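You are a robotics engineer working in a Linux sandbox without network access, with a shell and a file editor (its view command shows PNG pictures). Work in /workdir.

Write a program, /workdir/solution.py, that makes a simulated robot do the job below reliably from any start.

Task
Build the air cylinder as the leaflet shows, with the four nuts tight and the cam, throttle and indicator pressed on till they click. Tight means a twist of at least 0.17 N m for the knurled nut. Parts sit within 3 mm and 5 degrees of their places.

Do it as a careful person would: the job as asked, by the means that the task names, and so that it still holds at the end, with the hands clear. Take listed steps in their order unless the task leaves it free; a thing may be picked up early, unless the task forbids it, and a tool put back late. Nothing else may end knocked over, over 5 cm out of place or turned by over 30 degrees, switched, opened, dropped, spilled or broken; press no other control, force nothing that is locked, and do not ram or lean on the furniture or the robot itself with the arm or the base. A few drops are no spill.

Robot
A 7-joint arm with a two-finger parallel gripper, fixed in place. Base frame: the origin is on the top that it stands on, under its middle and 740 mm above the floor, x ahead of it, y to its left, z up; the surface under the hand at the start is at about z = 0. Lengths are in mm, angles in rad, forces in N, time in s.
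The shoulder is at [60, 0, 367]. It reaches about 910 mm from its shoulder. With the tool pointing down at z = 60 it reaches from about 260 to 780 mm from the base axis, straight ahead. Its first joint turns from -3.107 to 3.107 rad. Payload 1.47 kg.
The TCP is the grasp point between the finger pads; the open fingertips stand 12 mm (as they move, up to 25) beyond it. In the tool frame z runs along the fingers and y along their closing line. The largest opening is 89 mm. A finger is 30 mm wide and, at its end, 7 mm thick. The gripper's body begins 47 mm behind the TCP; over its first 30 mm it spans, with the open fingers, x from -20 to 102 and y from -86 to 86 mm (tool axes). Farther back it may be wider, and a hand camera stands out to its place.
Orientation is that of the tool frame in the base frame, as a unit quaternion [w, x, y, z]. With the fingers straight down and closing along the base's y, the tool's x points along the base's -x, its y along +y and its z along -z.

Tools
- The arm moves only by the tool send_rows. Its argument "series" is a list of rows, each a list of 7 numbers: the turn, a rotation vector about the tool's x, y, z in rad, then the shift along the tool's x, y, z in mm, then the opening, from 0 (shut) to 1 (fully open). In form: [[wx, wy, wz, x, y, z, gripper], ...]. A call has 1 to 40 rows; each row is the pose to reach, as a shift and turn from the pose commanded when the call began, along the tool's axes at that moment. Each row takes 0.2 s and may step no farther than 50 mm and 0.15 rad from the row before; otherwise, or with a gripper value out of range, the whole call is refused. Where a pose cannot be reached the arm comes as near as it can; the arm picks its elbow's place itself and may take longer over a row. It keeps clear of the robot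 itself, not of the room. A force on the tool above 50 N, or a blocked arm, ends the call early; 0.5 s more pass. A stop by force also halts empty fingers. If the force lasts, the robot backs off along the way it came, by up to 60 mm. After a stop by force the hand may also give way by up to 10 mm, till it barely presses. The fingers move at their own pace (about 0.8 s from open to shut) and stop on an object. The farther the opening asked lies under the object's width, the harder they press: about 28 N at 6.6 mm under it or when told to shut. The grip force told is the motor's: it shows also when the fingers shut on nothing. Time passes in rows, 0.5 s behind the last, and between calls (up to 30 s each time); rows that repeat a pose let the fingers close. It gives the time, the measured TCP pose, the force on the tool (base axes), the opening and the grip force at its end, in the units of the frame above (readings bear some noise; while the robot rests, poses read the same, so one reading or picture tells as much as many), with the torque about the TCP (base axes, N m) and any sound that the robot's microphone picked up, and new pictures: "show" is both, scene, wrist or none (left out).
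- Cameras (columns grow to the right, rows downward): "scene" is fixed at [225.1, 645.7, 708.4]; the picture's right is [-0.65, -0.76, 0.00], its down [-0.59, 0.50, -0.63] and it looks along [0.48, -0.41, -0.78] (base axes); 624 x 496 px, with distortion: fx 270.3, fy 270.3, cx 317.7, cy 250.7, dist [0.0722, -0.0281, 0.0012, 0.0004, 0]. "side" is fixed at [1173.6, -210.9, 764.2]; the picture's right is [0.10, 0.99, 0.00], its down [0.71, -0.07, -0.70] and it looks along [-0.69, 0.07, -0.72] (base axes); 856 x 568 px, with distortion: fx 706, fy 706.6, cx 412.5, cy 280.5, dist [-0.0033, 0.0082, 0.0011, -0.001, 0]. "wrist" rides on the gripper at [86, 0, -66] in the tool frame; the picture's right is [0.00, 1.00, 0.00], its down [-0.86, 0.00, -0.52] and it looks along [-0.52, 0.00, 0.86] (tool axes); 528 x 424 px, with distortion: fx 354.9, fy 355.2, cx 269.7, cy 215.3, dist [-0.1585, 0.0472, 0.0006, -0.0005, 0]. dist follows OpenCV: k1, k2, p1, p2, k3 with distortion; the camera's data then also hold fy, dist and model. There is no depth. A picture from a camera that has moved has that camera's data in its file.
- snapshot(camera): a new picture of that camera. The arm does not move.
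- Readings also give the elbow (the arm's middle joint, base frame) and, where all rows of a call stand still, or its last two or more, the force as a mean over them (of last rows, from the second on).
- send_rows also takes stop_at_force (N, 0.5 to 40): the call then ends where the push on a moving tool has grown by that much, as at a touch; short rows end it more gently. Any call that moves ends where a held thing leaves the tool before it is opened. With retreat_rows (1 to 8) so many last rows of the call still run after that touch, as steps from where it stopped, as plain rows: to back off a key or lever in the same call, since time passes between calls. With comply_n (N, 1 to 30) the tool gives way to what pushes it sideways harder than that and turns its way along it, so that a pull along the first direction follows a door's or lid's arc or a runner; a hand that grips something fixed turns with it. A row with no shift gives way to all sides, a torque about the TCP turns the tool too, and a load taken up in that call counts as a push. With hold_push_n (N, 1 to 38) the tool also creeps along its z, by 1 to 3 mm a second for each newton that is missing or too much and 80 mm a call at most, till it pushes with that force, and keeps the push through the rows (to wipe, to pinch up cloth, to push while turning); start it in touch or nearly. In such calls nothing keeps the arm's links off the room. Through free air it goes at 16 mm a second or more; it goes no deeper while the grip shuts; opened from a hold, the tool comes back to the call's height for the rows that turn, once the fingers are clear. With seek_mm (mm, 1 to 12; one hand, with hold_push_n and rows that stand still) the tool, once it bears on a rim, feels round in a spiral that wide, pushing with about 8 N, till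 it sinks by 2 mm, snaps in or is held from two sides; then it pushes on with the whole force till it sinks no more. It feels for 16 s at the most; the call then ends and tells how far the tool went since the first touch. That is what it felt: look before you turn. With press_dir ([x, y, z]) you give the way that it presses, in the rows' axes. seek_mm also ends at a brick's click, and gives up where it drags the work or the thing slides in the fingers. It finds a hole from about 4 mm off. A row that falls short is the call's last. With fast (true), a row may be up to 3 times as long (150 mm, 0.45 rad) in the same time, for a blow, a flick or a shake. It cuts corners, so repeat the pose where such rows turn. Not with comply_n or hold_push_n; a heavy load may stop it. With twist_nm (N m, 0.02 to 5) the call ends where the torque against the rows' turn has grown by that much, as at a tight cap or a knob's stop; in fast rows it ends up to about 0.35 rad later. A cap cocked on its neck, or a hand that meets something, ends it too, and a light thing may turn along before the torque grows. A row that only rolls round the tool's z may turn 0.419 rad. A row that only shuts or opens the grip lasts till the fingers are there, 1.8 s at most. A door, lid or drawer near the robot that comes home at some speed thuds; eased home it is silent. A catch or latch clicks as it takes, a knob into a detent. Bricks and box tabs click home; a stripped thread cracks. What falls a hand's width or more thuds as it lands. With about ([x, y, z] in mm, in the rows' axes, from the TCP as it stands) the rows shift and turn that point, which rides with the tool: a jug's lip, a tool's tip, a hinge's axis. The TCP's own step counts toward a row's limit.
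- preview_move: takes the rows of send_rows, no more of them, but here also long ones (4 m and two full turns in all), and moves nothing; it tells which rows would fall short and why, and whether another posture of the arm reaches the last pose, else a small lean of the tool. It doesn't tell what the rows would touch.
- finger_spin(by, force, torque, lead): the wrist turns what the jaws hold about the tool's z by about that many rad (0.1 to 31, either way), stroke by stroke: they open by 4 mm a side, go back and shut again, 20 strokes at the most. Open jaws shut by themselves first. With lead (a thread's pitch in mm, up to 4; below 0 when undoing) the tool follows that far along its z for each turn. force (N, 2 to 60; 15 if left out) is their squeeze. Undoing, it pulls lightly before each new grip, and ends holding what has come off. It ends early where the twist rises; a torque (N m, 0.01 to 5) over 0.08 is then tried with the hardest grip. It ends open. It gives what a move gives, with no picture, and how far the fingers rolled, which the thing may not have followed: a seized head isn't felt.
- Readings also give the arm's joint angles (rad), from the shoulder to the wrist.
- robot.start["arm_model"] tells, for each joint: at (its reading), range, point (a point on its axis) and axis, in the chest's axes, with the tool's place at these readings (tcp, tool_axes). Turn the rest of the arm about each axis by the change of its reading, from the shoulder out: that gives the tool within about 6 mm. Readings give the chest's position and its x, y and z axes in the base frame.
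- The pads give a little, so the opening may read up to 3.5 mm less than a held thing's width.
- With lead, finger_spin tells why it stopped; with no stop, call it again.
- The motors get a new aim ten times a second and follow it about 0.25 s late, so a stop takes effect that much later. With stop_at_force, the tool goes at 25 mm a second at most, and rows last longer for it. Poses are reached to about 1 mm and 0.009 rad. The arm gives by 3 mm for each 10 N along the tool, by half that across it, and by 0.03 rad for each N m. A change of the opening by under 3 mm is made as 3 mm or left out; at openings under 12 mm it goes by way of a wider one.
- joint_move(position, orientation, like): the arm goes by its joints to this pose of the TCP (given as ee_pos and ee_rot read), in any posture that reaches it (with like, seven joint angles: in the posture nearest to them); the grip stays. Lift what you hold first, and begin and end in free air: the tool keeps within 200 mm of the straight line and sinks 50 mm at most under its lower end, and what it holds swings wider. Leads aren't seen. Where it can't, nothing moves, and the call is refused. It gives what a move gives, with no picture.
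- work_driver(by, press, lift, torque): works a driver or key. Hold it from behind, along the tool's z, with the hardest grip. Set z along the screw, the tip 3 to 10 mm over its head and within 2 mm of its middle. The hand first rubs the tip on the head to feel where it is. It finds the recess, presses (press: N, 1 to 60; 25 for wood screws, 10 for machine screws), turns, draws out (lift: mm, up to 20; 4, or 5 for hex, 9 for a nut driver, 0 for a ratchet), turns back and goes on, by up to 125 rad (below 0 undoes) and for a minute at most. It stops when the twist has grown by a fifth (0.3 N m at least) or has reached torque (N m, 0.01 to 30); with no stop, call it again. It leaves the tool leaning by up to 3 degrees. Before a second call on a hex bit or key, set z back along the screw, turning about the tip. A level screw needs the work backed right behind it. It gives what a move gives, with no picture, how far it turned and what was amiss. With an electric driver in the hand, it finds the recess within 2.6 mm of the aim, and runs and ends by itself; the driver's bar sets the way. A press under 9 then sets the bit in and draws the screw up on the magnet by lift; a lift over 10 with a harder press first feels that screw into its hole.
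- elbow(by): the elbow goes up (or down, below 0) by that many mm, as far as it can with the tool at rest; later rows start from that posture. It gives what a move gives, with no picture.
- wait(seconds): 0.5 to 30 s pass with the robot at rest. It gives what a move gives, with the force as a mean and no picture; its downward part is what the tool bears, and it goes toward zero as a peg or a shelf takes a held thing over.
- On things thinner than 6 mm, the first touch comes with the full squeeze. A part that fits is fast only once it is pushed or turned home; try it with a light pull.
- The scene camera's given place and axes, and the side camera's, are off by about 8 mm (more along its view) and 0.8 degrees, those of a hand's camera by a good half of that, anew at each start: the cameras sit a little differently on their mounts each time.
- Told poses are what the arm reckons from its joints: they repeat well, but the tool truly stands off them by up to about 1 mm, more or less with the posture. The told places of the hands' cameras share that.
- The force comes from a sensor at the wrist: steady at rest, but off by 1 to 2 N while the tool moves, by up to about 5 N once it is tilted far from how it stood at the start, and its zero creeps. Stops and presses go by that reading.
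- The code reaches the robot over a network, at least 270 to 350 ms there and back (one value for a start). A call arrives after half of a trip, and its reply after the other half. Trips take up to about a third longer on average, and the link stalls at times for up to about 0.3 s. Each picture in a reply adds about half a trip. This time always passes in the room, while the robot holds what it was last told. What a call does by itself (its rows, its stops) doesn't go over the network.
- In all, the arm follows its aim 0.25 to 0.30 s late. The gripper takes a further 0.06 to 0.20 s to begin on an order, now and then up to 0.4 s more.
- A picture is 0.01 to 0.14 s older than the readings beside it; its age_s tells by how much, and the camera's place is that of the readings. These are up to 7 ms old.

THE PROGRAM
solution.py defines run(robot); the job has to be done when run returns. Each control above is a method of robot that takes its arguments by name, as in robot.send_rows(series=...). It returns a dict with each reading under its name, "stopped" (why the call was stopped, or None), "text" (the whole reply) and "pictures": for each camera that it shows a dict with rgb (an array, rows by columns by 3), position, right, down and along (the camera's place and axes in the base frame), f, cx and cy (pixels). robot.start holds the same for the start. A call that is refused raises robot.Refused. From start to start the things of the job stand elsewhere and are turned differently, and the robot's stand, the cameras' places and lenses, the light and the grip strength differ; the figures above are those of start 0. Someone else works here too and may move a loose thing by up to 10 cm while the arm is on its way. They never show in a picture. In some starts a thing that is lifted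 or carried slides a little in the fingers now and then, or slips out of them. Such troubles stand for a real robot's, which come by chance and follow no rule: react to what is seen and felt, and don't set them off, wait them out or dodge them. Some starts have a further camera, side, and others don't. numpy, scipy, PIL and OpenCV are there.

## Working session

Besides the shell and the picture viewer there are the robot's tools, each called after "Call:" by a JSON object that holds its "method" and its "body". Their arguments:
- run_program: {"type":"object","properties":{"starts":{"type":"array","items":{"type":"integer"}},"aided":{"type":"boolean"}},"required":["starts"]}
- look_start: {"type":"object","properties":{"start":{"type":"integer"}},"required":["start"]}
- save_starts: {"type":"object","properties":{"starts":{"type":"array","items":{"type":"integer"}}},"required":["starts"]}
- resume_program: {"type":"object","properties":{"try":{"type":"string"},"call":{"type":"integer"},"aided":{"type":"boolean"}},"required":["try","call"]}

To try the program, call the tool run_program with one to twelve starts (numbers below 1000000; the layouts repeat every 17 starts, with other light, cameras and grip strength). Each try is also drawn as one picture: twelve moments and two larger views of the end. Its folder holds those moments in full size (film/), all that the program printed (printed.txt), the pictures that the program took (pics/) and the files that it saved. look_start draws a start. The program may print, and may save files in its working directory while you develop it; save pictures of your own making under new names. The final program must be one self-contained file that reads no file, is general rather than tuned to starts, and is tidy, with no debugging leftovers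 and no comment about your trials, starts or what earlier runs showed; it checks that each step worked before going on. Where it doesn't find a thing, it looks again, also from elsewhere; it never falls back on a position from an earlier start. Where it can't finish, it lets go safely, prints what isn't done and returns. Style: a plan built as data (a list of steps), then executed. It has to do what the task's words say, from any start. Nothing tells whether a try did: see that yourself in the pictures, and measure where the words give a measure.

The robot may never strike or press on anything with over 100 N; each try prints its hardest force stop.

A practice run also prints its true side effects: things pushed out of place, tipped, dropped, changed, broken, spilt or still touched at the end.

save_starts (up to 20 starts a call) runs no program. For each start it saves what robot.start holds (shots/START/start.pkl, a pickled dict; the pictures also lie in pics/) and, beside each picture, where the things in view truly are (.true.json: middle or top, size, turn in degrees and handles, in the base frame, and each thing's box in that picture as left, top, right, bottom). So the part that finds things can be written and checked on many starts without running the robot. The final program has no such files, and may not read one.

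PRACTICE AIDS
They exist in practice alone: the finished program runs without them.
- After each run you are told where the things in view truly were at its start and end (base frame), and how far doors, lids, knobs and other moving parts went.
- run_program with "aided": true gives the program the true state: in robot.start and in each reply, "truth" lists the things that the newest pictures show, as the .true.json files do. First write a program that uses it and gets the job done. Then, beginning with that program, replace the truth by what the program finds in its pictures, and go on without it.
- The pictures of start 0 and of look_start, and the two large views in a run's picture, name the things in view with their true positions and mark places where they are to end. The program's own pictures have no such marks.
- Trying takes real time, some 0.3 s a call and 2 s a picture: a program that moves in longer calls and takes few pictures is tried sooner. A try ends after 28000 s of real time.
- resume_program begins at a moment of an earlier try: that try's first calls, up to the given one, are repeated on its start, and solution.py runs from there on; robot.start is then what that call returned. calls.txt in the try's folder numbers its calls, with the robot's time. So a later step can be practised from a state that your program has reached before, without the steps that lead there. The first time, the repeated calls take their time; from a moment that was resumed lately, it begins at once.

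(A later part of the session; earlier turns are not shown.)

```bash
cd /workdir; sed -n 480,910p solution.py
```

```text
    CORNER, SIZE = np.array([-300, -1100]), (2200, 1500)

    def __init__(self, solids, margin):
        self.heights = np.zeros(self.SIZE, np.int16)
        hulls = [apply(pose, hull) for shape, pose in solids for hull in shape.hulls]
        for hull in sorted(hulls, key=lambda points: points[:, 2].max()):
            outline = cv2.convexHull(np.rint(hull[:, :2] - self.CORNER).astype(np.int32))
            top = round(hull[:, 2].max())
            cv2.fillConvexPoly(self.heights, outline, top)
            cv2.polylines(self.heights, [outline], True, top, 2 * margin)

    def height(self, points):
        x, y = np.clip(np.rint(points[:, :2] - self.CORNER).astype(int), 0, np.array(self.SIZE[::-1]) - 1).T
        return self.heights[y, x]

    def depth(self, points):
        """How far the points would have to rise to be clear of everything."""
        return float((self.height(points) - points[:, 2]).max())


@dataclass(eq=False)
class Thing:
    name: str
    pose: np.ndarray
    lost: bool = False      # then the pose tells where to begin looking
    merit: float = 0        # how surely it was seen
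    failed: list = field(default_factory=list)  # poses of the hand that did not get hold of it
    rests: list = field(default_factory=list)   # poses in which it has been put down

    @property
    def kind(self):
        return KINDS[self.name]

    @property
    def middle(self):
        return apply(self.pose, UP * self.kind.height / 2)

    @property
    def level(self):
        """The height of what it rests on."""
        return round(apply(self.pose, self.kind.shape.corners)[:, 2].min())

    @property
    def lying(self):
        return math.sin(tilt_of(self.pose)) > 0.2

    @property
    def upended(self):
        return tilt_of(self.pose) > 3


class Table:
    """What is known of the things on the table."""

    def __init__(self):
        self.fixtures = [(PEDESTAL, np.eye(4))]
        self.base = None
        self.built = []     # the steps whose parts are in their places
        self.loose = []
        self.outline = None

    def build(self, part, step):
        self.loose.remove(part)
        self.built.append(step)

    def unbuild(self, step):
        self.built.remove(step)
        self.loose.append(Thing(step.name, self.base @ step.seat, lost=True))

    def assembly(self, base):
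        return [(BASE, base)] + [(KINDS[step.name].shape, base @ step.seat) for step in self.built]

    def solids(self, without=None, assembly=True, plate=True):
        solids = self.fixtures + [(thing.kind.shape, thing.pose) for thing in self.loose
                                  if thing is not without and not thing.lost]
        if assembly and self.base is not None:
            solids += self.assembly(self.base)
        return solids + [(PLATE, np.eye(4))] * plate

    def inside(self, point):
        """How far a point is from the table's edge."""
        return cv2.pointPolygonTest(self.outline, (float(point[0]), float(point[1])), True)


# ---------------------------------------------------------------- finding things

MIN_OVERLAP, MIN_MATCH = 0.42, 0.33     # of its colours and of its edges, for a thing to count as seen


def nudged(kind, pose, x):
    """A pose shifted along the table and turned about the thing's middle."""
    middle = frame(apply(pose, UP * kind.height / 2))
    return middle @ planar(*x) @ inverse(middle) @ pose


def rested(kind, pose):
    """The nearest pose in which a part rests on the table."""
    tilt = math.radians(min(kind.tilts, key=lambda degrees: abs(math.radians(degrees) - tilt_of(pose))))
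    yaw = heading(pose[:3, 2] if math.sin(tilt) > 0.2 else pose[:3, 0] * math.cos(tilt))
    return kind.resting(apply(pose, UP * kind.height / 2) * (1, 1, 0), yaw, tilt)


def refine(kind, pose, views, spread, lift=0.001):
    """Fit a resting part's place and turn to pictures; gives the pose and how well the edges match."""
    turns = kind.shape.boxes.size or math.sin(tilt_of(pose)) > 0.2
    found = fit(lambda x: [(view, kind.shape, nudged(kind, pose, x)) for view in views], np.zeros(4),
                (spread, spread, spread / 20 if turns else 1e-4, lift), (2.5 * spread, 1.5 * spread, 2, 1.5))
    return nudged(kind, pose, found.x), found.match


def closed(mask, radius):
    size = 2 * math.ceil(radius) + 1
    return cv2.morphologyEx(mask.view(np.uint8), cv2.MORPH_CLOSE, cv2.getStructuringElement(cv2.MORPH_ELLIPSE, (size, size)))


def middle_of(pixels):
    """The middle of the area that pixels span."""
    sums = cv2.moments(cv2.convexHull(pixels.astype(np.float32)))
    return np.array([sums["m10"], sums["m01"]]) / max(sums["m00"], 1e-9)


def patches(view, mask, z, least, most):
    """The middles, in pixels, of a mask's patches that measure from least to most across at the level z."""
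    joined = closed(mask, min(2 * view.scale(view.onto(view.lens[:2, 2], z)[0]), 6))
    for outline in cv2.findContours(joined, cv2.RETR_LIST, cv2.CHAIN_APPROX_SIMPLE)[0]:
        if cv2.contourArea(cv2.convexHull(outline)) > 12 and cv2.contourArea(outline, True) < 0:
            middle = middle_of(outline)
            if least < 2 * cv2.minEnclosingCircle(outline)[1] / view.scale(view.onto(middle, z)[0]) < most:
                yield middle


def overlap(view, clear, kind, pose):
    """How well a thing at a pose covers the patch of its colours, from 0 to 1; None if it is mostly hidden."""
    local = inverse(view.pose) @ pose
    hulls = [apply(local, hull) for hull in kind.shape.hulls]
    if min(hull[:, 2].min() for hull in hulls) < 25:
        return None
    drawn, scale = [view.pixels(hull) for hull in hulls], view.scale(pose[:3, 3])
    low, high = np.rint(np.vstack(drawn).min(0) - 6 * scale), np.vstack(drawn).max(0) + 6 * scale
    if (high < 0).any() or (low > view.size).any():
        return None
    solids = np.full((high - low).astype(int)[::-1], -1, np.int16)
    for k in np.argsort([-np.linalg.norm(hull.mean(0)) for hull in hulls]):
        cv2.fillConvexPoly(solids, cv2.convexHull(np.rint(8 * (drawn[k] - low)).astype(np.int32)), int(k), shift=3)

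    def window(mask):
        return cv2.warpAffine(mask.view(np.uint8), np.c_[np.eye(2), -low], solids.shape[::-1], flags=cv2.INTER_NEAREST) > 0

    counted, painted = window(clear), np.array([*kind.colours, ""], str)[solids]
    if counted[painted == kind.colours[0]].mean() < 0.55:
        return None
    shares = []
    for colour in dict.fromkeys(filter(None, kind.colours)):
        own = painted == colour
        shown = closed(window(view.shows(colour)) | own & window(view.glare), min(2 * scale, 6)) > 0
        judged = counted & (own | (solids < 0))
        if (own & counted).sum() > 5:
            shares.append((own & shown & judged).sum() / ((own | shown) & judged).sum())
    return float(np.average(shares, weights=(2, 1)[:len(shares)])) if shares else None


def guesses(view, clear, name, tilts, level, fits):
    """For each patch of a kind's colour, the resting poses that cover it best."""
    kind = KINDS[name]
    coloured = np.vstack([hull for hull, colour in zip(kind.shape.hulls, kind.colours) if colour == kind.colours[0]])
    centre = (coloured.min(0) + coloured.max(0)) / 2
    across = 2 * np.linalg.norm(coloured - centre, axis=1).max()
    for pixel in patches(view, view.shows(kind.colours[0]) & clear, level + 10, 0.45 * across, 1.4 * across + 12):
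        for tilt in np.radians(tilts):
            lying, rated = math.sin(tilt) > 0.2, []
            for yaw in np.arange(24) * math.tau / 24 if lying or kind.shape.boxes.size else [0.0]:
                pose = kind.resting(UP * level, yaw, tilt)
                middle = apply(pose, centre)
                target = view.onto(pixel, middle[2])[0]
                pose = shifted(pose, target - middle)
                pose = shifted(pose, target - view.onto(middle_of(view.project(apply(pose, coloured))), middle[2])[0])
                if fits(Thing(name, pose)):
                    rated.append((overlap(view, clear, kind, pose) or 0, yaw, pose))
            rated.sort(key=lambda one: -one[0])
            reverse = [one for one in rated if lying and abs(wrap(one[1] - rated[0][1])) > 2.6]
            yield from (pose for share, _, pose in rated[:1] + reverse[:1] if share > 0.35)


def find(name, views, solids, fits, tilts, levels=(0,)):
    """The things of a kind that show past these solids, the surest first; fits tells where one can be."""
    kind, found = KINDS[name], []
    for level in levels:
        clears = {view: view.clear_of(solids, level) for view in views}
        for view, pose in ((view, pose) for view in views for pose in guesses(view, clears[view], name, tilts, level, fits)):
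            pose, _ = refine(kind, pose, [view], 2.0)
            shares = {other: overlap(other, clear, kind, pose) for other, clear in clears.items()}
            shares = {other: share for other, share in shares.items() if share is not None}
            share = np.mean(list(shares.values()) or 0)
            if share > MIN_OVERLAP:
                pose, match = refine(kind, pose, list(shares), 1.5, 3.0 if level else 0.001)
                usual = abs(tilt_of(pose) - math.radians(kind.tilts[0])) < 0.1
                if match > MIN_MATCH:
                    merit = share + 0.5 * match + 0.05 * usual - 0.1 * bool(level) - 0.15 / len(shares)
                    found.append(Thing(name, pose, merit=merit))
    things = []
    for thing in sorted(found, key=lambda one: -one.merit):
        if all(apart(thing.middle, other.middle) > 18 for other in things):
            things.append(thing)
    return things


def bases_in(view, near=None, built=()):
    """The poses of the base that go with a pair of blue ports, or lie about near, with their fits; best first."""
    tops = [view.onto(pixel, PORT_TOP)[0] for pixel in patches(view, view.shows("blue"), PORT_TOP, 9, 26)]
    poses = [] if near is None else [near @ planar(x, y) for x in (-5, 0, 5) for y in (-5, 0, 5)]
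    for a, b in itertools.permutations(tops, 2):
        if abs(apart(a, b) - 44) < 6:
            poses.append(planar(*a[:2], heading(b - a)) @ planar(*np.negative(THROTTLE_PORT)))
    fits = [fit(lambda x: [(view, BASE, pose @ twist(x))], np.zeros(6), (5, 5, 4, 0.01, 0.01, 0.05), (8, 5, 3, 2),
                [(shape, pose @ seat) for shape, seat in built]) for pose in poses]
    return sorted(((found.match, pose @ twist(found.x)) for found, pose in zip(fits, poses) if found.count > 120),
                  key=lambda one: -one[0])


CELL = 5                # of the plan of the table


def from_above(views, colour):
    """For each cell of the table's plan, the share of the views that show a colour there."""
    x, y = np.meshgrid(*(np.arange(0, count, CELL) + start for count, start in zip(Terrain.SIZE[::-1], Terrain.CORNER)))
    cells = np.c_[x.ravel(), y.ravel(), np.zeros(x.size)]
    votes, voters = np.zeros((2, *x.shape), np.float32)
    for view in views:
        pixels = view.project(cells).reshape(*x.shape, 2).astype(np.float32)
        clear = view.clear_of([])
        votes += cv2.remap((clear & view.shows(colour)).view(np.uint8), pixels, None, cv2.INTER_NEAREST)
        voters += cv2.remap(clear.view(np.uint8), pixels, None, cv2.INTER_NEAREST)
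    return votes / np.maximum(voters, 1)


def find_outline(views):
    """The corners of the green table, or None."""
    green = cv2.morphologyEx((from_above(views, "table") > 0.6).view(np.uint8), cv2.MORPH_OPEN, np.ones((7, 7), np.uint8))
    pieces = cv2.findContours(green, cv2.RETR_EXTERNAL, cv2.CHAIN_APPROX_SIMPLE)[0]
    if not pieces:
        return None
    return (cv2.boxPoints(cv2.minAreaRect(max(pieces, key=cv2.contourArea))) * CELL + Terrain.CORNER).astype(np.float32)


def find_leaflet(views, outline):
    """The leaflet's pose, from its foot: a long white edge within the table, with green before and beside it."""
    within = cv2.fillConvexPoly(np.zeros(np.array(Terrain.SIZE) // CELL, np.uint8),
                                np.rint((outline - Terrain.CORNER) / CELL).astype(np.int32), 1)
    plan = cv2.erode(within, np.ones((9, 9), np.uint8)) * (from_above(views, "white") - from_above(views, "table"))
    grid = np.dstack([*np.meshgrid(*[np.arange(-260, 261, CELL)] * 2), np.zeros((105, 105))])
    best = []
    for yaw in np.radians(np.arange(0, 360, 4)):
        x, y, _ = (grid @ planar(0, 0, yaw)[:3, :3]).transpose(2, 0, 1)
        sheet = (abs(x) < 210) & (y > 0) & (y < 40)
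        around = (abs(x) < 245) & (y > -30) & (y < 20) & ~sheet
        _, merit, _, cell = cv2.minMaxLoc(cv2.filter2D(plan, -1, sheet / sheet.sum() - around / around.sum()))
        best.append((merit, *(np.multiply(cell, CELL) + Terrain.CORNER), yaw))
    merit, *place = max(best)
    rough = planar(*place)
    found = max((fit(lambda x: [(view, SHEET, rough @ planar(*x)) for view in views], (along, 0, 0), (15, 8, 0.04), (10, 6, 3, 2))
                 for along in (-20, 0, 20)), key=lambda one: one.match)
    return rough @ planar(*found.x) if merit > 0.9 else None


def wall_behind(leaflet, outline):
    """The pose of the wall, which runs along the table's edge behind the leaflet."""
    middle = outline.mean(0)
    edges = [(a + b) / 2 - middle for a, b in zip(outline, np.roll(outline, 1, axis=0))]
    back = max(edges, key=lambda edge: unit(edge) @ leaflet[:2, 1])
    return planar(*(middle + back), heading(back) - QUARTER)


# ---------------------------------------------------------------- the arm

class Trouble(Exception):
    """A step did not go as it should."""


class Kinematics:
    """Foretells the arm's posture; like the arm itself, it turns the joints as little as it can."""

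    LINK = np.vstack([circle(0, 0, -58 * math.cos(a), 58 * math.sin(a), 10) for a in (0.3, 0.9, QUARTER)])

    def __init__(self, start):
        model, chest = start["arm_model"], np.array(start["chest position"])
        self.zero, self.limits = np.array(model["at"]), np.array(model["range"]) + (0.07, -0.07)
        self.limits[3, 0] = 0.45  # short of a straight elbow
        self.points = np.array(model["point"]) + chest
        self.axes = np.array([unit(axis) for axis in model["axis"]])
        self.tool = frame(model["tcp"] + chest, squared_up(model["tool_axes"]))
        self.shoulder = self.points[1] * (1, 1, 0)

    def forward(self, joints):
        """The tool's pose, and a point and the axis of each joint."""
        turn, shift, points, axes = np.eye(3), np.zeros(3), [], []
        for point, axis, angle in zip(self.points, self.axes, joints - self.zero):
            points.append(turn @ point + shift)
            axes.append(turn @ axis)
            turn = turn @ cv2.Rodrigues(axis * angle)[0]
            shift = points[-1] - turn @ point
        return frame(shift, turn) @ self.tool, np.array(points), np.array(axes)

    def solve(self, pose, joints=None):
        """Joint angles for a pose, near the given ones or with the elbow up; None if out of reach."""
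        if joints is None:
            swing = heading(apply(pose, -247 * UP) - self.shoulder)
            joints = np.array([swing, 0.3, 0, 1.7, 0, 1.2, wrap(swing - yaw_and_pitch(pose)[0])])
        for _ in range(25):
            joints = np.clip(joints, *self.limits.T)
            tool, points, axes = self.forward(joints)
            miss = np.r_[pose[:3, 3] - tool[:3, 3], 300 * cv2.Rodrigues(pose[:3, :3] @ tool[:3, :3].T)[0][:, 0]]
            if np.abs(miss).max() < 0.3:
                return joints
            slopes = np.c_[np.cross(axes, tool[:3, 3] - points), 300 * axes].T
            step = slopes.T @ np.linalg.solve(slopes @ slopes.T + 20 * np.eye(6), miss)
            joints = joints + step * min(1, 0.5 / np.abs(step).max())
        return None

    def forearm(self, joints):
        """Points on the underside of the forearm, the wrist and the elbow. Both joints bulge to one side."""
        _, points, axes = self.forward(joints)
        link = [points[5] - axes[4] * back for back in range(0, 330, 40)]
        wrist = [middle - 33 * axes[5] for middle in link[:3]] + [points[6] - 97 * axes[6]]
        elbow = [points[3] - side * axes[3] for side in (0, 40, 80)] + [link[-1] - 60 * axes[3], link[-2] - 35 * axes[3]]
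        return np.vstack([middle + self.LINK for middle in link + wrist + elbow])

    def polar(self, pose):
        """A hand pose as radius, azimuth, height, yaw from the azimuth, and pitch."""
        yaw, pitch = yaw_and_pitch(pose)
        azimuth = heading(pose[:3, 3] - self.shoulder)
        return np.array([apart(pose[:3, 3], self.shoulder), azimuth, pose[2, 3], wrap(yaw - azimuth), pitch])

    def from_polar(self, polar):
        radius, azimuth, height, roll, pitch = polar
        return hand_pose(self.shoulder + radius * toward(azimuth) + height * UP, azimuth + roll, pitch)


class Arm:
    """Moves to poses in the base frame, and keeps the latest readings."""

    def __init__(self, robot):
        self.robot = robot
        self.kinematics = Kinematics(robot.start)
        self.camera = Camera()
        self.clicks = 0
        self.opening = MAX_GAP
        self.read(robot.start)
        self.aim = self.pose    # the pose that the arm was last told

    def read(self, reply):
        w, x, y, z = reply["ee_rot"]
        self.pose = frame(reply["ee_pos"], Rotation.from_quat([x, y, z, w]).as_matrix())
        self.joints = np.array(reply["joint angles"])
        self.force = np.array(reply["force"])
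        self.gap = reply["finger_gap"]
        self.stopped = reply["stopped"] or ""
        self.clicks += any(sound in (reply.get("heard") or "") for sound in ("snap", "click"))

    def command(self, control, **arguments):
        try:
            self.read(control(**arguments))
        except self.robot.Refused as refusal:
            raise Trouble(f"a move was refused: {refusal}") from refusal

    def row(self, pose):
        step = inverse(self.aim) @ pose
        return [*rotvec(step).tolist(), *step[:3, 3].tolist(), self.opening / MAX_GAP]

    def follow(self, poses, opening=None, **options):
        """Pass through poses, one a row. True if nothing stopped the arm."""
        if opening is not None:
            self.opening = min(opening, MAX_GAP)
        for first in range(0, len(poses), 40):
            some = poses[first:first + 40]
            self.command(self.robot.send_rows, series=[self.row(pose) for pose in some], **options)
            aim = frame(some[-1][:3, 3], rotvec(some[-1]))
            miss = inverse(aim) @ self.pose
            if self.stopped or np.linalg.norm(miss[:3, 3]) > 8 or np.linalg.norm(rotvec(miss)) > 0.08:
                self.aim = self.pose
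                return False
            self.aim = blend(aim, self.pose, 0.3) if np.linalg.norm(self.force) < 2.5 else aim
        return True

    def go(self, pose, step=30.0, rest=0, **options):
        """Go straight to a pose."""
        way = inverse(self.aim) @ pose
        count = math.ceil(max(np.linalg.norm(way[:3, 3]) / step, np.linalg.norm(rotvec(way)) / 0.12, 1))
        return self.follow([blend(self.aim, pose, k / count) for k in range(1, count + 1)] + [pose] * rest, **options)

    def roll(self, angle, step=0.4, **options):
        """Turn about the tool's own axis; a positive angle drives a right-hand thread in."""
        angles = np.linspace(0, angle, math.ceil(abs(angle) / step) + 1)
        return self.follow([self.aim @ planar(0, 0, a) for a in angles], **options)

    def jaws(self, opening):
        self.follow([self.aim] * 2, opening)

    def seek(self, width, force):
        """Feel round for the hole under the held part, and push the part down into it."""
        self.command(self.robot.send_rows, series=[self.row(self.aim)] * 5, seek_mm=width, hold_push_n=force,
                     press_dir=(-self.aim[2, :3]).tolist())
        self.aim = self.pose

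    def twist_home(self, torque):
        """Turn what the jaws hold with the hardest grip, and open them. True if it bore the torque."""
        self.command(self.robot.finger_spin, by=1.0, force=28, torque=torque)
        self.aim, self.opening = self.pose, self.gap
        return "torque asked" in self.stopped

    def unfold(self, pose):
        """Take up the plainest posture, at a pose nearby. The hand needs free air all round."""
        x, y, z, w = Rotation.from_matrix(pose[:3, :3]).as_quat().tolist()
        try:
            self.command(self.robot.joint_move, position=pose[:3, 3].tolist(), orientation=[w, x, y, z],
                         like=self.kinematics.solve(pose).tolist())
        except Trouble:
            self.command(self.robot.elbow, by=300)
        self.aim = self.pose

    def look(self):
        return self.camera.view(self.robot.snapshot(camera="wrist")["pictures"]["wrist"], self.pose[:3, 3], self.gap)


# ---------------------------------------------------------------- planning moves

PAD_DEPTH = 12          # how far behind the fingertips a part is held, where there is room
PAD_EDGES = [(10, 6), (-10, 6)]     # where it is held that stands close beside something: aside, and how deep
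SPARE_OPENING = 16
MAX_ROLL = 2.85         # of the hand's yaw from its azimuth
MAX_RECLINE = 0.8       # of the upper arm, which has a post behind it
MAX_DROP = 3.5          # from which a part may be let go where the fingers meet the table first
```

```bash
cd /workdir; sed -n 910,1260p solution.py
```

```text
MAX_DROP = 3.5          # from which a part may be let go where the fingers meet the table first
TOPPLE = 0.3            # how far a part that stood on its head may be left to tip onto its side
MAX_DEAD_ENDS = 60      # resting poses that are tried and lead nowhere
PITCHES = np.radians(np.arange(-45, 91, 7.5))


@dataclass(frozen=True)
class Ease:
    """How awkward a move may be."""
    elbow: float            # the least bends of the posture
    wrist: float            # well below zero the wrist has flipped over
    odd_grips: bool = False  # by a part's ends, or with the edges of the pads
    grasps: int = 12        # that are thought through


EASY, STRAINED = Ease(0.75, -0.55), Ease(0.52, -2, True, 80)
EASES = (EASY, Ease(0.52, -0.55), Ease(0.52, -0.55, True, 40), STRAINED)


@dataclass(frozen=True)
class Move:
    """One handling of a part: the hand comes down to entry, takes the part at pick and lets it go at place."""
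    pick: np.ndarray
    entry: np.ndarray
    width: float
    opening: float
    held: np.ndarray        # the part's pose in the tool's frame
    place: np.ndarray = None
    final: bool = False

    def points(self, kind):
        """Points on the hand and on the part in it."""
        return np.vstack([hand_points(self.width), apply(self.held, kind.shape.corners)])


def way_in(pick, points):
    """The pose from which the hand gets to pick past the stand's plate, or None."""
    low, high = (PLATE.boxes[0] + (-5, 5)).T
    for back in (0, 25, 50):
        entry = pick @ frame((0, 0, -back))
        way = [blend(pick, entry, k / 4) for k in range(4)] + [raised(entry, rise) for rise in range(0, 110, 12)]
        swept = np.vstack([apply(pose, points) for pose in way])
        if not ((swept > low) & (swept < high)).all(1).any():
            return entry
    return None


def endwise(held):
    """Whether a part is held by its two ends."""
    return abs(held[1, 2]) > 0.9


def centred(held):
    """A part's pose in the tool's frame once the jaws have lined it up between them."""
    if endwise(held):
        return held
    station = held[:3, 3] + held[:3, 2] * ((18 * UP - held[:3, 3]) @ held[:3, 2])
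    axis = unit(held[:3, 2] * (1, 0, 1))
    foot = station * (1, 0, 1) - axis * ((station - held[:3, 3]) @ held[:3, 2])
    return frame(foot, np.column_stack([np.cross((0, 1, 0), axis), (0, 1, 0), axis]))


def placing(held, foot, yaw, lean=0.0):
    """The hand's pose that brings the held part's foot to a place, its axis leaning towards yaw."""
    hand = hand_pose((0, 0, 0), yaw, wrap(math.atan2(held[0, 2], -held[2, 2]) - lean))
    return shifted(hand, foot - (hand @ held)[:3, 3])


class Planner:
    """Finds grasps, places and routes that the arm can reach without touching anything."""

    def __init__(self, arm, table):
        self.arm, self.table, self.kinematics = arm, table, arm.kinematics
        self.ease = EASY

    def posture(self, pose, terrain, joints=None, ease=None):
        """The joint angles at a pose, if it is in reach with the forearm clear."""
        joints = self.kinematics.solve(pose, joints)
        if joints is None or abs(joints[4]) > 2.3 or joints[5] < (ease or self.ease).wrist:
            return None
        return joints if terrain.depth(self.kinematics.forearm(joints)) < -5 else None

    def at_ease(self, plan, lack):
        """What a way of planning gives at the greatest ease at which it gives anything."""
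        for ease in EASES:
            self.ease = ease
            found = plan()
            self.ease = EASY
            if found is not None:
                return found
        raise Trouble(f"there is {lack}")

    def reachable(self, pose, terrain):
        """Whether the hand can come down to a pose from above."""
        low = self.posture(pose, terrain) if abs(self.kinematics.polar(pose)[3]) < MAX_ROLL else None
        high = None if low is None else self.posture(raised(pose, 80), terrain, low)
        return high is not None and min(low[3], high[3]) > self.ease.elbow and low[1] > -MAX_RECLINE

    def trace(self, poses, joints, terrain, ease):
        """The joint angles after passing through poses, or None if the arm cannot follow them."""
        for pose in poses:
            before, joints = joints, self.posture(pose, terrain, joints, ease)
            if joints is None or np.abs(joints - before).max() > 0.7:
                return None
        return joints

    def course(self, stations, points, floor, step, terrain):
        """Poses that swing from station to station, no higher than it takes to clear the terrain."""
        def spaced(knots, length, angle):
            r, azimuth, z, roll, pitch = np.diff(knots, axis=0).T
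            way = np.sqrt(r ** 2 + z ** 2 + (azimuth * np.maximum(knots[1:, 0], knots[:-1, 0])) ** 2)
            ends = np.r_[0, np.cumsum(np.maximum(way / length, np.hypot(azimuth + roll, pitch) / angle) + 1e-6)]
            at = np.linspace(0, ends[-1], math.ceil(ends[-1]) + 1)
            return np.column_stack([np.interp(at, ends, column) for column in knots.T])

        knots = [stations[0]]
        for a, b in itertools.pairwise(stations):
            leg = spaced(np.array([a, b]) * (1, 1, 0, 1, 1), 15, 0.08)
            leg[-1, 2] = b[2]
            knots.extend(leg[1:])
        knots = np.array(knots)
        heights = []
        for knot in knots:
            there = apply(self.kinematics.from_polar(knot), points)
            heights.append(knot[2] + max(terrain.depth(there) + 15, floor - there[:, 2].min(), 0))
        far = np.abs(np.subtract.outer(range(len(knots)), range(len(knots))))
        knots[:, 2] = np.max(np.array(heights) - 25 * np.maximum(far - 1, 0), axis=1)
        return [self.kinematics.from_polar(knot) for knot in spaced(np.vstack([stations[0], knots]), step, 0.13)[1:]]

    def route(self, start, joints, goal, points, carried=None, eases=(EASY, STRAINED)):
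        """Poses from start to goal or to above it, and the joint angles at the end, or None if these are in doubt."""
        terrain = Terrain(self.table.solids(without=carried), 18)
        floor, step = (25, 18) if carried else (145, 40)
        first, last = self.kinematics.polar(start), self.kinematics.polar(goal)
        out, back = (np.array([np.clip(r, 450, 560), azimuth, max(z, 260), roll, 0])
                     for r, azimuth, z, roll, _ in (first, last))
        for ease, between in itertools.product(eases, ([], [out], [back], [out, back])):
            poses = self.course([first, *between, last], points, floor, step, terrain)
            end = self.trace(poses, joints, terrain, ease)
            if end is not None:
                break
        return poses, end

    def viewpoint(self, target, distance, roll, pitch):
        """A route to where the camera looks at a point, as near this distance, roll and pitch as can be."""
        terrain = Terrain(self.table.solids(), 18)
        azimuth = heading(target - self.kinematics.shoulder)
        options = itertools.product((1, 1.35, 1.7), np.linspace(-2.7, 2.7, 19), (-0.25, 0, 0.2, 0.4, 0.6, 0.85))
        for far, turn, lean in sorted(options, key=lambda one: 7 * one[0] + abs(one[1] - roll) + 3 * abs(one[2] - pitch)):
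            hand = hand_pose((0, 0, 0), azimuth + turn, lean)
            pose = shifted(hand, target - apply(hand @ TOLD_MOUNT, UP * distance * far))
            if terrain.depth(apply(pose, EMPTY_HAND)) < -15 and self.reachable(pose, terrain):
                poses, end = self.route(self.arm.aim, self.arm.joints, pose, EMPTY_HAND)
                if end is not None:
                    return poses
        return None

    def utmost_roll(self, wanted):
        """How near to a roll the hand can turn on the spot, before a joint's end or the room stops the arm."""
        terrain, joints = Terrain(self.table.fixtures, 15), self.arm.joints
        radius, azimuth, height, reached, pitch = self.kinematics.polar(self.arm.aim)
        for roll in np.linspace(reached, wanted, 25)[1:]:
            pose = self.kinematics.from_polar((radius, azimuth, height, roll, pitch))
            joints = self.posture(pose, terrain, joints, STRAINED)
            if joints is None or terrain.depth(apply(pose, EMPTY_HAND)) > 0:
                break
            reached = roll
        return reached

    def pressing(self, top):
        """The pose at which the tips of the shut fingers stand on a point of the assembly."""
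        terrain = Terrain(self.table.solids(), 4)
        azimuth = heading(top - self.kinematics.shoulder)
        hands = [hand_pose((0, 0, 0), azimuth + roll, pitch)
                 for pitch in (0, -0.12, 0.12) for roll in sorted(np.arange(-2.6, 2.7, 0.2), key=abs)]
        poses = [shifted(hand, top - apply(hand, UP * fingertips(0))) for hand in hands]
        poses = [pose for pose in poses if terrain.depth(apply(raised(pose, 4), hand_points(0))) < 0]
        return self.at_ease(lambda: next((pose for pose in poses if self.reachable(pose, terrain)), None), "no room to press")

    def arrival(self, start, joints, stops, points, carried=None):
        """The joint angles after a route and the way down through stops, or None if the arm cannot get there."""
        eases = [EASY, STRAINED] if self.ease is STRAINED else [EASY]
        poses, end = self.route(start, joints, raised(stops[0], 30), points, carried, eases)
        if end is None:
            return None
        down = [blend(poses[-1], stops[0], k / 4) for k in range(1, 4)] + stops
        return self.trace(down, end, Terrain(self.table.solids(without=carried), 14), self.ease)

    def grasp(self, part, grip, yaw, pitch, skew, pad, terrain):
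        """The grasp with this attitude, as deep as the terrain allows or at a point of the pads; None if there is no room."""
        along = part.kind.height * abs(math.sin(skew))
        opening = min(round(grip.width + SPARE_OPENING + along), MAX_GAP)
        aside, depth = pad or (0, PAD_DEPTH)
        tip = fingertips(grip.width)
        hand = hand_pose((0, 0, 0), yaw + skew, pitch)
        middle = apply(hand, (aside, 0, tip - depth))
        corner = apply(hand, (-15 * np.clip(pitch / 0.3, -1, 1), 0, tip))
        inward = middle - corner
        station = apply(part.pose, UP * grip.station)
        for contact in [0] if pad else np.arange(inward[2], 4.5, -1.0):
            pick = shifted(hand, station - (middle if pad else corner + inward * contact / inward[2]))
            short = terrain.depth(apply(pick, hand_points(opening, grip.width))) + 1.5
            if short <= 0:
                entry = way_in(pick, hand_points(opening, grip.width))
                lined_up = frame(station) @ planar(0, 0, skew) @ frame(-station) @ part.pose
                return None if entry is None else Move(pick, entry, grip.width, opening, inverse(pick) @ lined_up)
            if contact - short < 4.5:
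                break
        return None

    def attitudes(self, part, final):
        """The grips, yaws, pitches, skews and points of the pads that a part may be taken with, the plainest first."""
        kind, azimuth, square = part.kind, self.kinematics.polar(part.pose)[1], part.kind.shape.boxes.size
        along, any_way = heading(part.pose[:3, 2]), [(azimuth + roll, 0) for roll in np.linspace(-2.7, 2.7, 19)]
        if part.lying:
            skews = [0] if final or square else [0, 0.3, -0.3, 0.6, -0.6]
            ways = list(itertools.product((along, along + math.pi), skews))
        elif square:
            ways = [(heading(part.pose[:3, 0]) + k * QUARTER, 0) for k in range(4)]
        else:
            ways = any_way
        if final and kind.tips is not None:
            grip = Grip(kind.tips + 5, kind.grips[0].width)
            ways.sort(key=lambda way: abs(wrap(way[0] - azimuth)))
            return [(grip, yaw, 0, 0, (0, 5)) for yaw, _ in ways if tilt_of(part.pose) < 0.2]
        holds = list(itertools.product(enumerate(kind.grips), ways))
        if square and tilt_of(part.pose) < 0.2:  # its last grip is by the round boss
            holds += [((3, kind.grips[-1]), way) for way in any_way]
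        odd = self.ease.odd_grips and not (final or square)
        if odd and abs(part.pose[2, 2]) < 0.3 and kind.height < 75:
            holds += [((6, Grip(kind.height / 2, kind.height)), (along + turn, 0)) for turn in (QUARTER, -QUARTER)]
        best_pitch, options = 1.0 if part.lying and final else 0.0, []
        for ((rank, grip), (yaw, skew)), pitch in itertools.product(holds, PITCHES):
            cost = abs(pitch - best_pitch) + 0.25 * abs(wrap(yaw - azimuth)) + 2 * abs(skew) + 0.4 * rank
            options.append((cost, grip, yaw, pitch, skew, None))
            if odd and abs(pitch) < 0.6:
                options += [(cost + 3, grip, yaw, pitch, skew, pad) for pad in PAD_EDGES]
        return [option[1:] for option in sorted(options, key=lambda option: option[0])]

    def grasps(self, part, final, terrain):
        """The grasps of a part for which there is room, but for those that have failed."""
        for attitude in self.attitudes(part, final):
            move = self.grasp(part, *attitude, terrain)
            if move and not any(alike(move.pick, pick) for pick in part.failed):
                yield move

    def seatings(self, part, move, step):
        """The poses from which the hand can set the held part in its place."""
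        base = self.table.base
        foot = apply(base, (*step.at, step.release))
        if part.kind.tips is None:
            terrain = Terrain(self.table.solids(without=part), 2)
            yaws = heading(-base[:3, 1]) + np.array(sorted(np.arange(-12, 12) * math.pi / 12, key=abs))
        else:  # the upright hand passes between the rods
            terrain = Terrain(self.table.solids(without=part, assembly=False), 5)
            azimuth = self.kinematics.polar(base)[1]
            yaws = sorted(heading(base[:3, 0]) + np.arange(4) * QUARTER, key=lambda yaw: abs(wrap(yaw - azimuth)))
        for yaw in yaws:
            place = placing(move.held, foot, yaw)
            points = apply(place, hand_points(move.width + 8, move.width))
            if terrain.depth(points) < 0 and self.reachable(place, terrain):
                yield place

    def free_spots(self, part):
        """Clear places well within reach, the nearest to the part and the base first."""
        terrain = Terrain(self.table.solids(without=part), 62)
        spots = np.array([self.kinematics.shoulder + radius * toward(azimuth)
                          for radius in range(380, 690, 30) for azimuth in np.arange(-1.5, 1.5, 0.06)])
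        spots = [spot for spot in spots[terrain.height(spots) == 0] if self.table.inside(spot) > 75]
        chosen = []
        for spot in sorted(spots, key=lambda spot: apart(spot, part.middle) + 0.5 * apart(spot, self.table.base[:3, 3])):
            if all(apart(spot, other) > 55 for other in chosen):
                chosen.append(spot)
        return chosen[:10]

    def restings(self, part, move, tilt, spots):
        """The poses from which the hand can leave the held part on the table at a tilt."""
        points, ways = hand_points(move.opening, move.width), []
        if endwise(move.held):
            there = hand_pose((0, 0, 0), 0) @ move.held
            hands = [hand_pose(rested(part.kind, there)[:3, 3] - there[:3, 3], 0)] if 0 < tilt < math.pi else []
        else:
            toppling = [tilt + TOPPLE] if 0 < tilt < math.pi and part.upended else []
            hands = [placing(move.held, part.kind.resting((0, 0, 0), 0, lean)[:3, 3], 0, lean)
                     for lean in {side * angle for angle in [tilt, *toppling] for side in (1, -1)}]
        for hand in hands:
            drop = max(1.5 - apply(hand, points)[:, 2].min(), 0)
            if drop < MAX_DROP:
                ways.append(raised(hand, drop))
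        terrain = Terrain(self.table.solids(without=part), 8) if ways else None
        for spot, roll, hand in itertools.product(spots, sorted(np.arange(-2.5, 2.6, 0.5), key=abs), ways):
            place = planar(*spot[:2], heading(spot - self.kinematics.shoulder) + roll) @ hand
            if terrain.depth(apply(place, points)) < -1 and self.reachable(place, terrain):
                yield place

    def moves(self, part, step, tilt):
        """For each grasp in reach, the poses that bring the part to its place or, given a tilt, to a free spot."""
        terrain, final = Terrain(self.table.solids(plate=False), 3), tilt is None
        spots, known = None if final else self.free_spots(part), {}
        for move in self.grasps(part, final, terrain):
            hold = tuple(move.held[[0, 2], 2:].round(1).ravel())
            if hold not in known:
                known[hold] = self.seatings(part, move, step) if final else self.restings(part, move, tilt, spots)
            known[hold], places, trial = itertools.tee(known[hold], 3)
            if (next(trial, None) is not None and self.reachable(move.entry, terrain)
                    and self.posture(move.pick, terrain) is not None):
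                yield replace(move, final=final), places

    def best_move(self, part, step, stages, start, joints):
        """A move to the earliest stage that can be reached and from which an earlier one can; None if there is none."""
        dead_ends = [part.pose, *part.rests]

        def leads_on(pose, place, joints, earlier):
            if len(dead_ends) > MAX_DEAD_ENDS or any(alike(pose, other) for other in dead_ends):
                return False
            before, part.pose = part.pose, pose
            onward = self.best_move(part, step, earlier, place, joints)
            part.pose = before
            dead_ends.append(pose)
            return onward is not None

        for k, tilt in enumerate(stages):
            for move, places in itertools.islice(self.moves(part, step, tilt), self.ease.grasps):
                at_pick = self.arrival(start, joints, [move.entry, move.pick], EMPTY_HAND)
                for place in itertools.islice(places, 0 if at_pick is None else 40 if tilt else 5):
                    at_place = self.arrival(move.entry, at_pick, [place], move.points(part.kind), part)
                    if at_place is not None and (
                            move.final or leads_on(rested(part.kind, place @ move.held), place, at_place, stages[:k])):
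                        return replace(move, place=place)
        return None

    def next_move(self, part, step):
        """The best move towards a part's place: straight there, else stood upright or laid down to be taken anew."""
        lying = math.radians(part.kind.tilts[-1])
        stages = [None] + [0.0] * (part.kind.tips is not None) + [lying] + [math.pi] * part.upended
        try:
            return self.at_ease(lambda: self.best_move(part, step, stages, self.arm.aim, self.arm.joints),
                                f"no way to take the {part.name}")
        except Trouble:
            part.failed.clear()
            part.lost = True
            raise


# ---------------------------------------------------------------- looking

LOOKOUTS = [(420, 0, 480), (560, 0, 450), (340, 0, 560)]    # places of the hand for a look all round
SIDES = [(2.1, 0), (0.6, -0.25), (0, 0.4), (-0.6, -0.25), (-2.1, 0)]    # rolls and pitches for a look from all sides
AROUND = [(0, 0.4), (1.8, 0.2), (-1.8, 0.2)]    # the same for a look at where a thing was
PERCHES = (7.6, 27.8, 100, 114, 126)    # levels of the assembly on which a fallen part may lie
SEEN_THROUGH = ("barrel", "spring")
```

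```bash
cd /workdir; sed -n 1260,1500p solution.py
```

```text
SEEN_THROUGH = ("barrel", "spring")
SURE = 0.78             # the merit of a sighting that leaves no doubt
GONE = 0.35             # the coverage under which a thing has left its place
BETTER = 0.25           # by how much a fit has to beat the one that was expected


class Lookout:
    """Takes the camera to where it has to look, and keeps what is known of the table true to the pictures."""

    def __init__(self, arm, table, planner):
        self.arm, self.table, self.planner = arm, table, planner

    def views_of(self, target, distance, attitudes):
        """Pictures of a point from those of the attitudes (roll, pitch) that the camera can get near to."""
        for roll, pitch in attitudes:
            route = self.planner.viewpoint(target, distance, roll, pitch)
            if route:
                if not self.arm.follow(route, MAX_GAP):
                    raise Trouble("the camera did not get to its viewpoint")
                yield self.arm.look()

    def survey(self):
        """Look all round, find what stands still, calibrate the camera on the base and take stock of the parts."""
        far = []
        for place in LOOKOUTS:
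            self.arm.go(hand_pose(place, 0), 40)
            for yaw in np.linspace(-2.7, 2.7, 7):
                self.arm.go(hand_pose(place, yaw, -0.12), 40)
                far.append(self.arm.look())
            if self.find_fixtures(far):
                break
        else:
            raise Trouble("the base and the leaflet are not to be seen")
        close = list(self.views_of(apply(self.table.base, (0, -15, 65)), 230, SIDES))
        self.calibrate(far, close)
        self.take_stock(far + close)

    def find_fixtures(self, views):
        """Find the table's edges, the leaflet, the wall and the base. True if all of them showed."""
        table, outline = self.table, find_outline(views)
        leaflet = None if outline is None else find_leaflet(views, outline)
        match, base = max((found for view in views for found in bases_in(view)), key=lambda one: one[0], default=(0, None))
        if leaflet is None or match < 0.45:
            return False
        table.outline, table.base = outline, flat(base)
        table.fixtures = [(PEDESTAL, np.eye(4)), (LEAFLET, leaflet), (WALL, wall_behind(leaflet, outline))]
        return True

    def calibrate(self, far, close):
        """Fit the camera's mount and the pose of the base to the pictures of the base from all sides."""
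        camera, base = self.arm.camera, self.table.base
        sightings = [(view, inverse(view.pose) @ pose) for view in close for match, pose in bases_in(view, base)[:1] if match > 0.45]
        if len(sightings) < 2:
            raise Trouble("the base is not where it seemed to be")
        marks = np.array([(0, 0, 30), (30, 30, 120), (-30, -30, 120), (30, -60, 40), (-50, 50, 0)])
        spread = np.array([5, 5, 8, 0.002, 0.002, 0.002, 20, 20, 0.1])

        def misses(x):
            mount, there = TOLD_MOUNT @ twist(x[:6]), apply(base @ planar(*x[6:]), marks)
            return np.r_[np.ravel([apply(view.tool @ mount @ seen, marks) - there for view, seen in sightings]), x / spread]

        def adopt(x):
            camera.mount, self.table.base = TOLD_MOUNT @ twist(x[:6]), base @ planar(*x[6:])
            return [(view, BASE, self.table.base) for view in far + close]

        found = fit(adopt, least_squares(misses, np.zeros(9), loss="soft_l1").x, spread, (5, 3, 2, 1.5))
        adopt(found.x)
        if found.match < 0.35:
            raise Trouble("the pictures of the base do not agree")

    def take_stock(self, views):
        """Find the loose things, and go looking for those that these pictures do not show."""
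        table = self.table
        table.loose = []
        for name, kind in KINDS.items():
            found = find(name, views, table.solids(), self.is_possible, kind.tilts[:1])
            table.loose += (found + [Thing(name, table.base, lost=True) for _ in range(kind.count)])[:kind.count]
        for thing in table.loose:
            if thing.lost:
                self.search(thing, views)

    def is_possible(self, thing):
        """Whether a thing could rest there: on the table, or on the assembly."""
        if thing.level < 1:
            return self.table.inside(thing.middle) > 0
        return apart(thing.middle, apply(self.table.base, (0, -15, 0))) < 85

    def candidates(self, part, views, near=None):
        """The things of a part's kind that the pictures show, however they lie."""
        def fits(thing):
            return self.is_possible(thing) and (near is None or np.linalg.norm(thing.middle - near) < 60)

        perches = [level for level in PERCHES if level < part.middle[2] and apart(part.middle, self.table.base[:3, 3]) < 200]
        return find(part.name, views, self.table.solids(), fits, part.kind.tilts, [0, *perches])

    def coverage(self, view, thing, pose):
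        """How well a loose thing at a pose covers the patch of its colours in a picture; None if it is hidden."""
        return overlap(view, view.clear_of(self.table.solids(without=thing), thing.level), thing.kind, pose)

    def watching(self, views):
        """Hands pictures on, and marks as lost the things that they show to have left their places."""
        for view in views:
            for thing in self.table.loose:
                share = None if thing.lost else self.coverage(view, thing, thing.pose)
                thing.lost |= share is not None and share < GONE
            yield view

    def sightings(self, part, views):
        """The things of a part's kind that show in these pictures and again from close by."""
        examined = []
        for view in views:
            for guess in self.candidates(part, [view])[:2]:
                if sum(apart(guess.middle, spot) < 25 for spot in examined) < 2:
                    examined.append(guess.middle)
                    roll = 1.2 * (len(examined) % 2) - 0.6
                    close = list(self.views_of(guess.middle, 240, [(roll - 0.9, 0), (roll + 0.9, 0.2)]))
                    found = close and self.candidates(part, [*close, view], guess.middle)
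                    yield from found[:1]

    def pursue(self, part, views):
        """Go through pictures till a lost part is surely seen, or else settle for its best sighting."""
        best = None
        for thing in self.sightings(part, views):
            if best is None or thing.merit > best.merit:
                best = thing
            if best.merit > SURE:
                break
        if best:
            part.pose, part.lost = best.pose, False

    def search(self, part, views):
        """Look for a lost part in these pictures, about where it last was, then all over the table.

        Things that it has knocked away on its way are followed, too.
        """
        table, last = self.table, part.middle * (1, 1, 0)
        others = [thing for thing in table.loose if not thing.lost]
        grid = np.array([(x, y, 0) for x in range(200, 900, 190) for y in range(-800, 900, 190)])
        grid = [spot for spot in grid[Terrain(table.fixtures, 1).height(grid) < 60] if table.inside(spot) > -30]
        grid.sort(key=lambda spot: apart(spot, last))
        tour = (self.views_of(spot, 420, [(roll, 0.3)]) for roll in (0, 2.4) for spot in grid)
        self.pursue(part, self.watching(itertools.chain(views, self.views_of(last, 380, AROUND), *tour)))
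        for thing in others:
            if thing.lost:
                self.pursue(thing, self.views_of(thing.middle, 380, AROUND))
                thing.lost = False

    def locate(self, name):
        """The loose part of a kind to be taken next: one that is lost, else the nearest to the base."""
        part = min((thing for thing in self.table.loose if thing.name == name),
                   key=lambda thing: (not thing.lost, apart(thing.middle, self.table.base[:3, 3])))
        if part.lost:
            self.search(part, [self.arm.look()])
        if part.lost:
            raise Trouble(f"the {name} is nowhere to be seen")
        return part

    def spot(self, part, close):
        """Correct a part's pose from where the hand is now. False if the picture does not show it about there."""
        view, kind = self.arm.look(), part.kind

        def fits(thing):
            turned_over = thing.pose[:3, 2] @ part.pose[:3, 2] < -0.9  # which only a close picture can tell
            return apart(thing.middle, part.middle) < 15 and (close or not turned_over)

        def rated(start, handicap):
            pose, match = refine(kind, start, [view], 2.0 if close else 3.0)
            share = self.coverage(view, part, pose)
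            merit = match + (0.6 if share is None else share)
            return merit - handicap, match > MIN_MATCH / 2 and merit > MIN_MATCH + MIN_OVERLAP, pose

        clear = view.clear_of(self.table.solids(without=part), part.level)
        others = [rated(pose, BETTER) for pose in guesses(view, clear, part.name, kind.tilts, part.level, fits)]
        _, seen, pose = max([rated(part.pose, 0), *others], key=lambda one: one[0])
        part.pose, part.lost = pose if seen else part.pose, not seen
        return seen

    def track_base(self, view, held=()):
        """Correct the pose of the base, which stands loose, from a close view. False if it is not about there."""
        base, built = self.table.base, self.table.built
        shown = [(BASE, np.eye(4))] + [(CAP, step.seat) for step in built if step.name == "cap"]
        found = fit(lambda x: [(view, shape, base @ planar(*x) @ pose) for shape, pose in shown],
                    (0, 0, 0), (1, 1, 0.003), (5, 3, 2, 1.5), [*self.table.assembly(base)[1:], *held])
        if found.count > 60 and found.match > 0.35:
            self.table.base = base @ planar(*found.x)
        return found.count <= 60 or found.match > 0.25

    def refind_base(self):
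        """Look at the base from farther off, and follow it to where it stands now."""
        table = self.table
        for view in self.views_of(apply(table.base, (0, -15, 50)), 330, SIDES[1:] + SIDES[:1]):
            sightings = bases_in(view, table.base, table.assembly(np.eye(4))[1:])
            if sightings and sightings[0][0] > 0.45:
                table.base = flat(sightings[0][1])
                self.track_base(view)
                return
        raise Trouble("the base is not to be seen")

    def track_held(self, view, kind, move):
        """The pose of the held part in the tool's frame, for it may have slid in the fingers."""
        there = view.tool @ move.held
        pivot = hand_pose(apply(view.tool, UP * (fingertips(move.width) - 6)), yaw_and_pitch(view.tool)[0])

        def slid(x):
            return pivot @ frame(x[:3], (0, x[3], 0)) @ inverse(pivot) @ there

        def fitted(drop, spread):
            return fit(lambda x: [(view, kind.shape, slid(x))], (0, 0, drop, 0), spread, (5, 3, 2, 1.5))

        still = fitted(0, (0.4, 0.5, 0.4, 0.015))
        moved = max((fitted(drop, (0.15, 0.5, 4, 0.05)) for drop in (0, 4, 8)), key=lambda one: one.match - 0.015 * abs(one.x[2]))
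        shift = np.linalg.norm(view.outline(kind.shape, slid(moved.x)) - view.outline(kind.shape, there), axis=1).mean()
        if moved.match > max(still.match + 0.2, MIN_MATCH) and shift > 3.5:
            return inverse(view.tool) @ slid(moved.x)
        return inverse(view.tool) @ slid(still.x * (0, still.match > MIN_MATCH, 0, 0))

    def is_seated(self, step, views, least, lifts=(0,)):
        """Whether the edges of a step's part show where it belongs, or by a lift above it, in one of the pictures."""
        shape = KINDS[step.name].shape
        others = [other for other in self.table.built if other.name not in SEEN_THROUGH and other is not step]
        for view in views:
            self.track_base(view)
            base = self.table.base
            hiding = [(BASE, base)] + [(KINDS[other.name].shape, base @ other.seat) for other in others]
            for lift in lifts:
                found = fit(lambda x: [(view, shape, shifted(base @ step.seat, x))], (0, 0, lift), (0.7, 0.7, 1.5), (3, 2, 1.5), hiding)
                if found.count > 20 and found.match > least:
                    return True
        return False

    def views_of_seat(self, step):
        return self.views_of(apply(self.table.base @ step.seat, UP * KINDS[step.name].height), 220, SIDES[1:4])


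# ---------------------------------------------------------------- the job

HOME = np.array([580, 0, 400])  # a place in free air
TRIES = 8               # of one step
HANDLINGS = 7           # how often a part is reached for in one try
NUT_TIPS = 124.5        # the height of the fingertips round a nut
NUT_OPENING = 26.5      # that lets the fingers swing past the cap's boss
```

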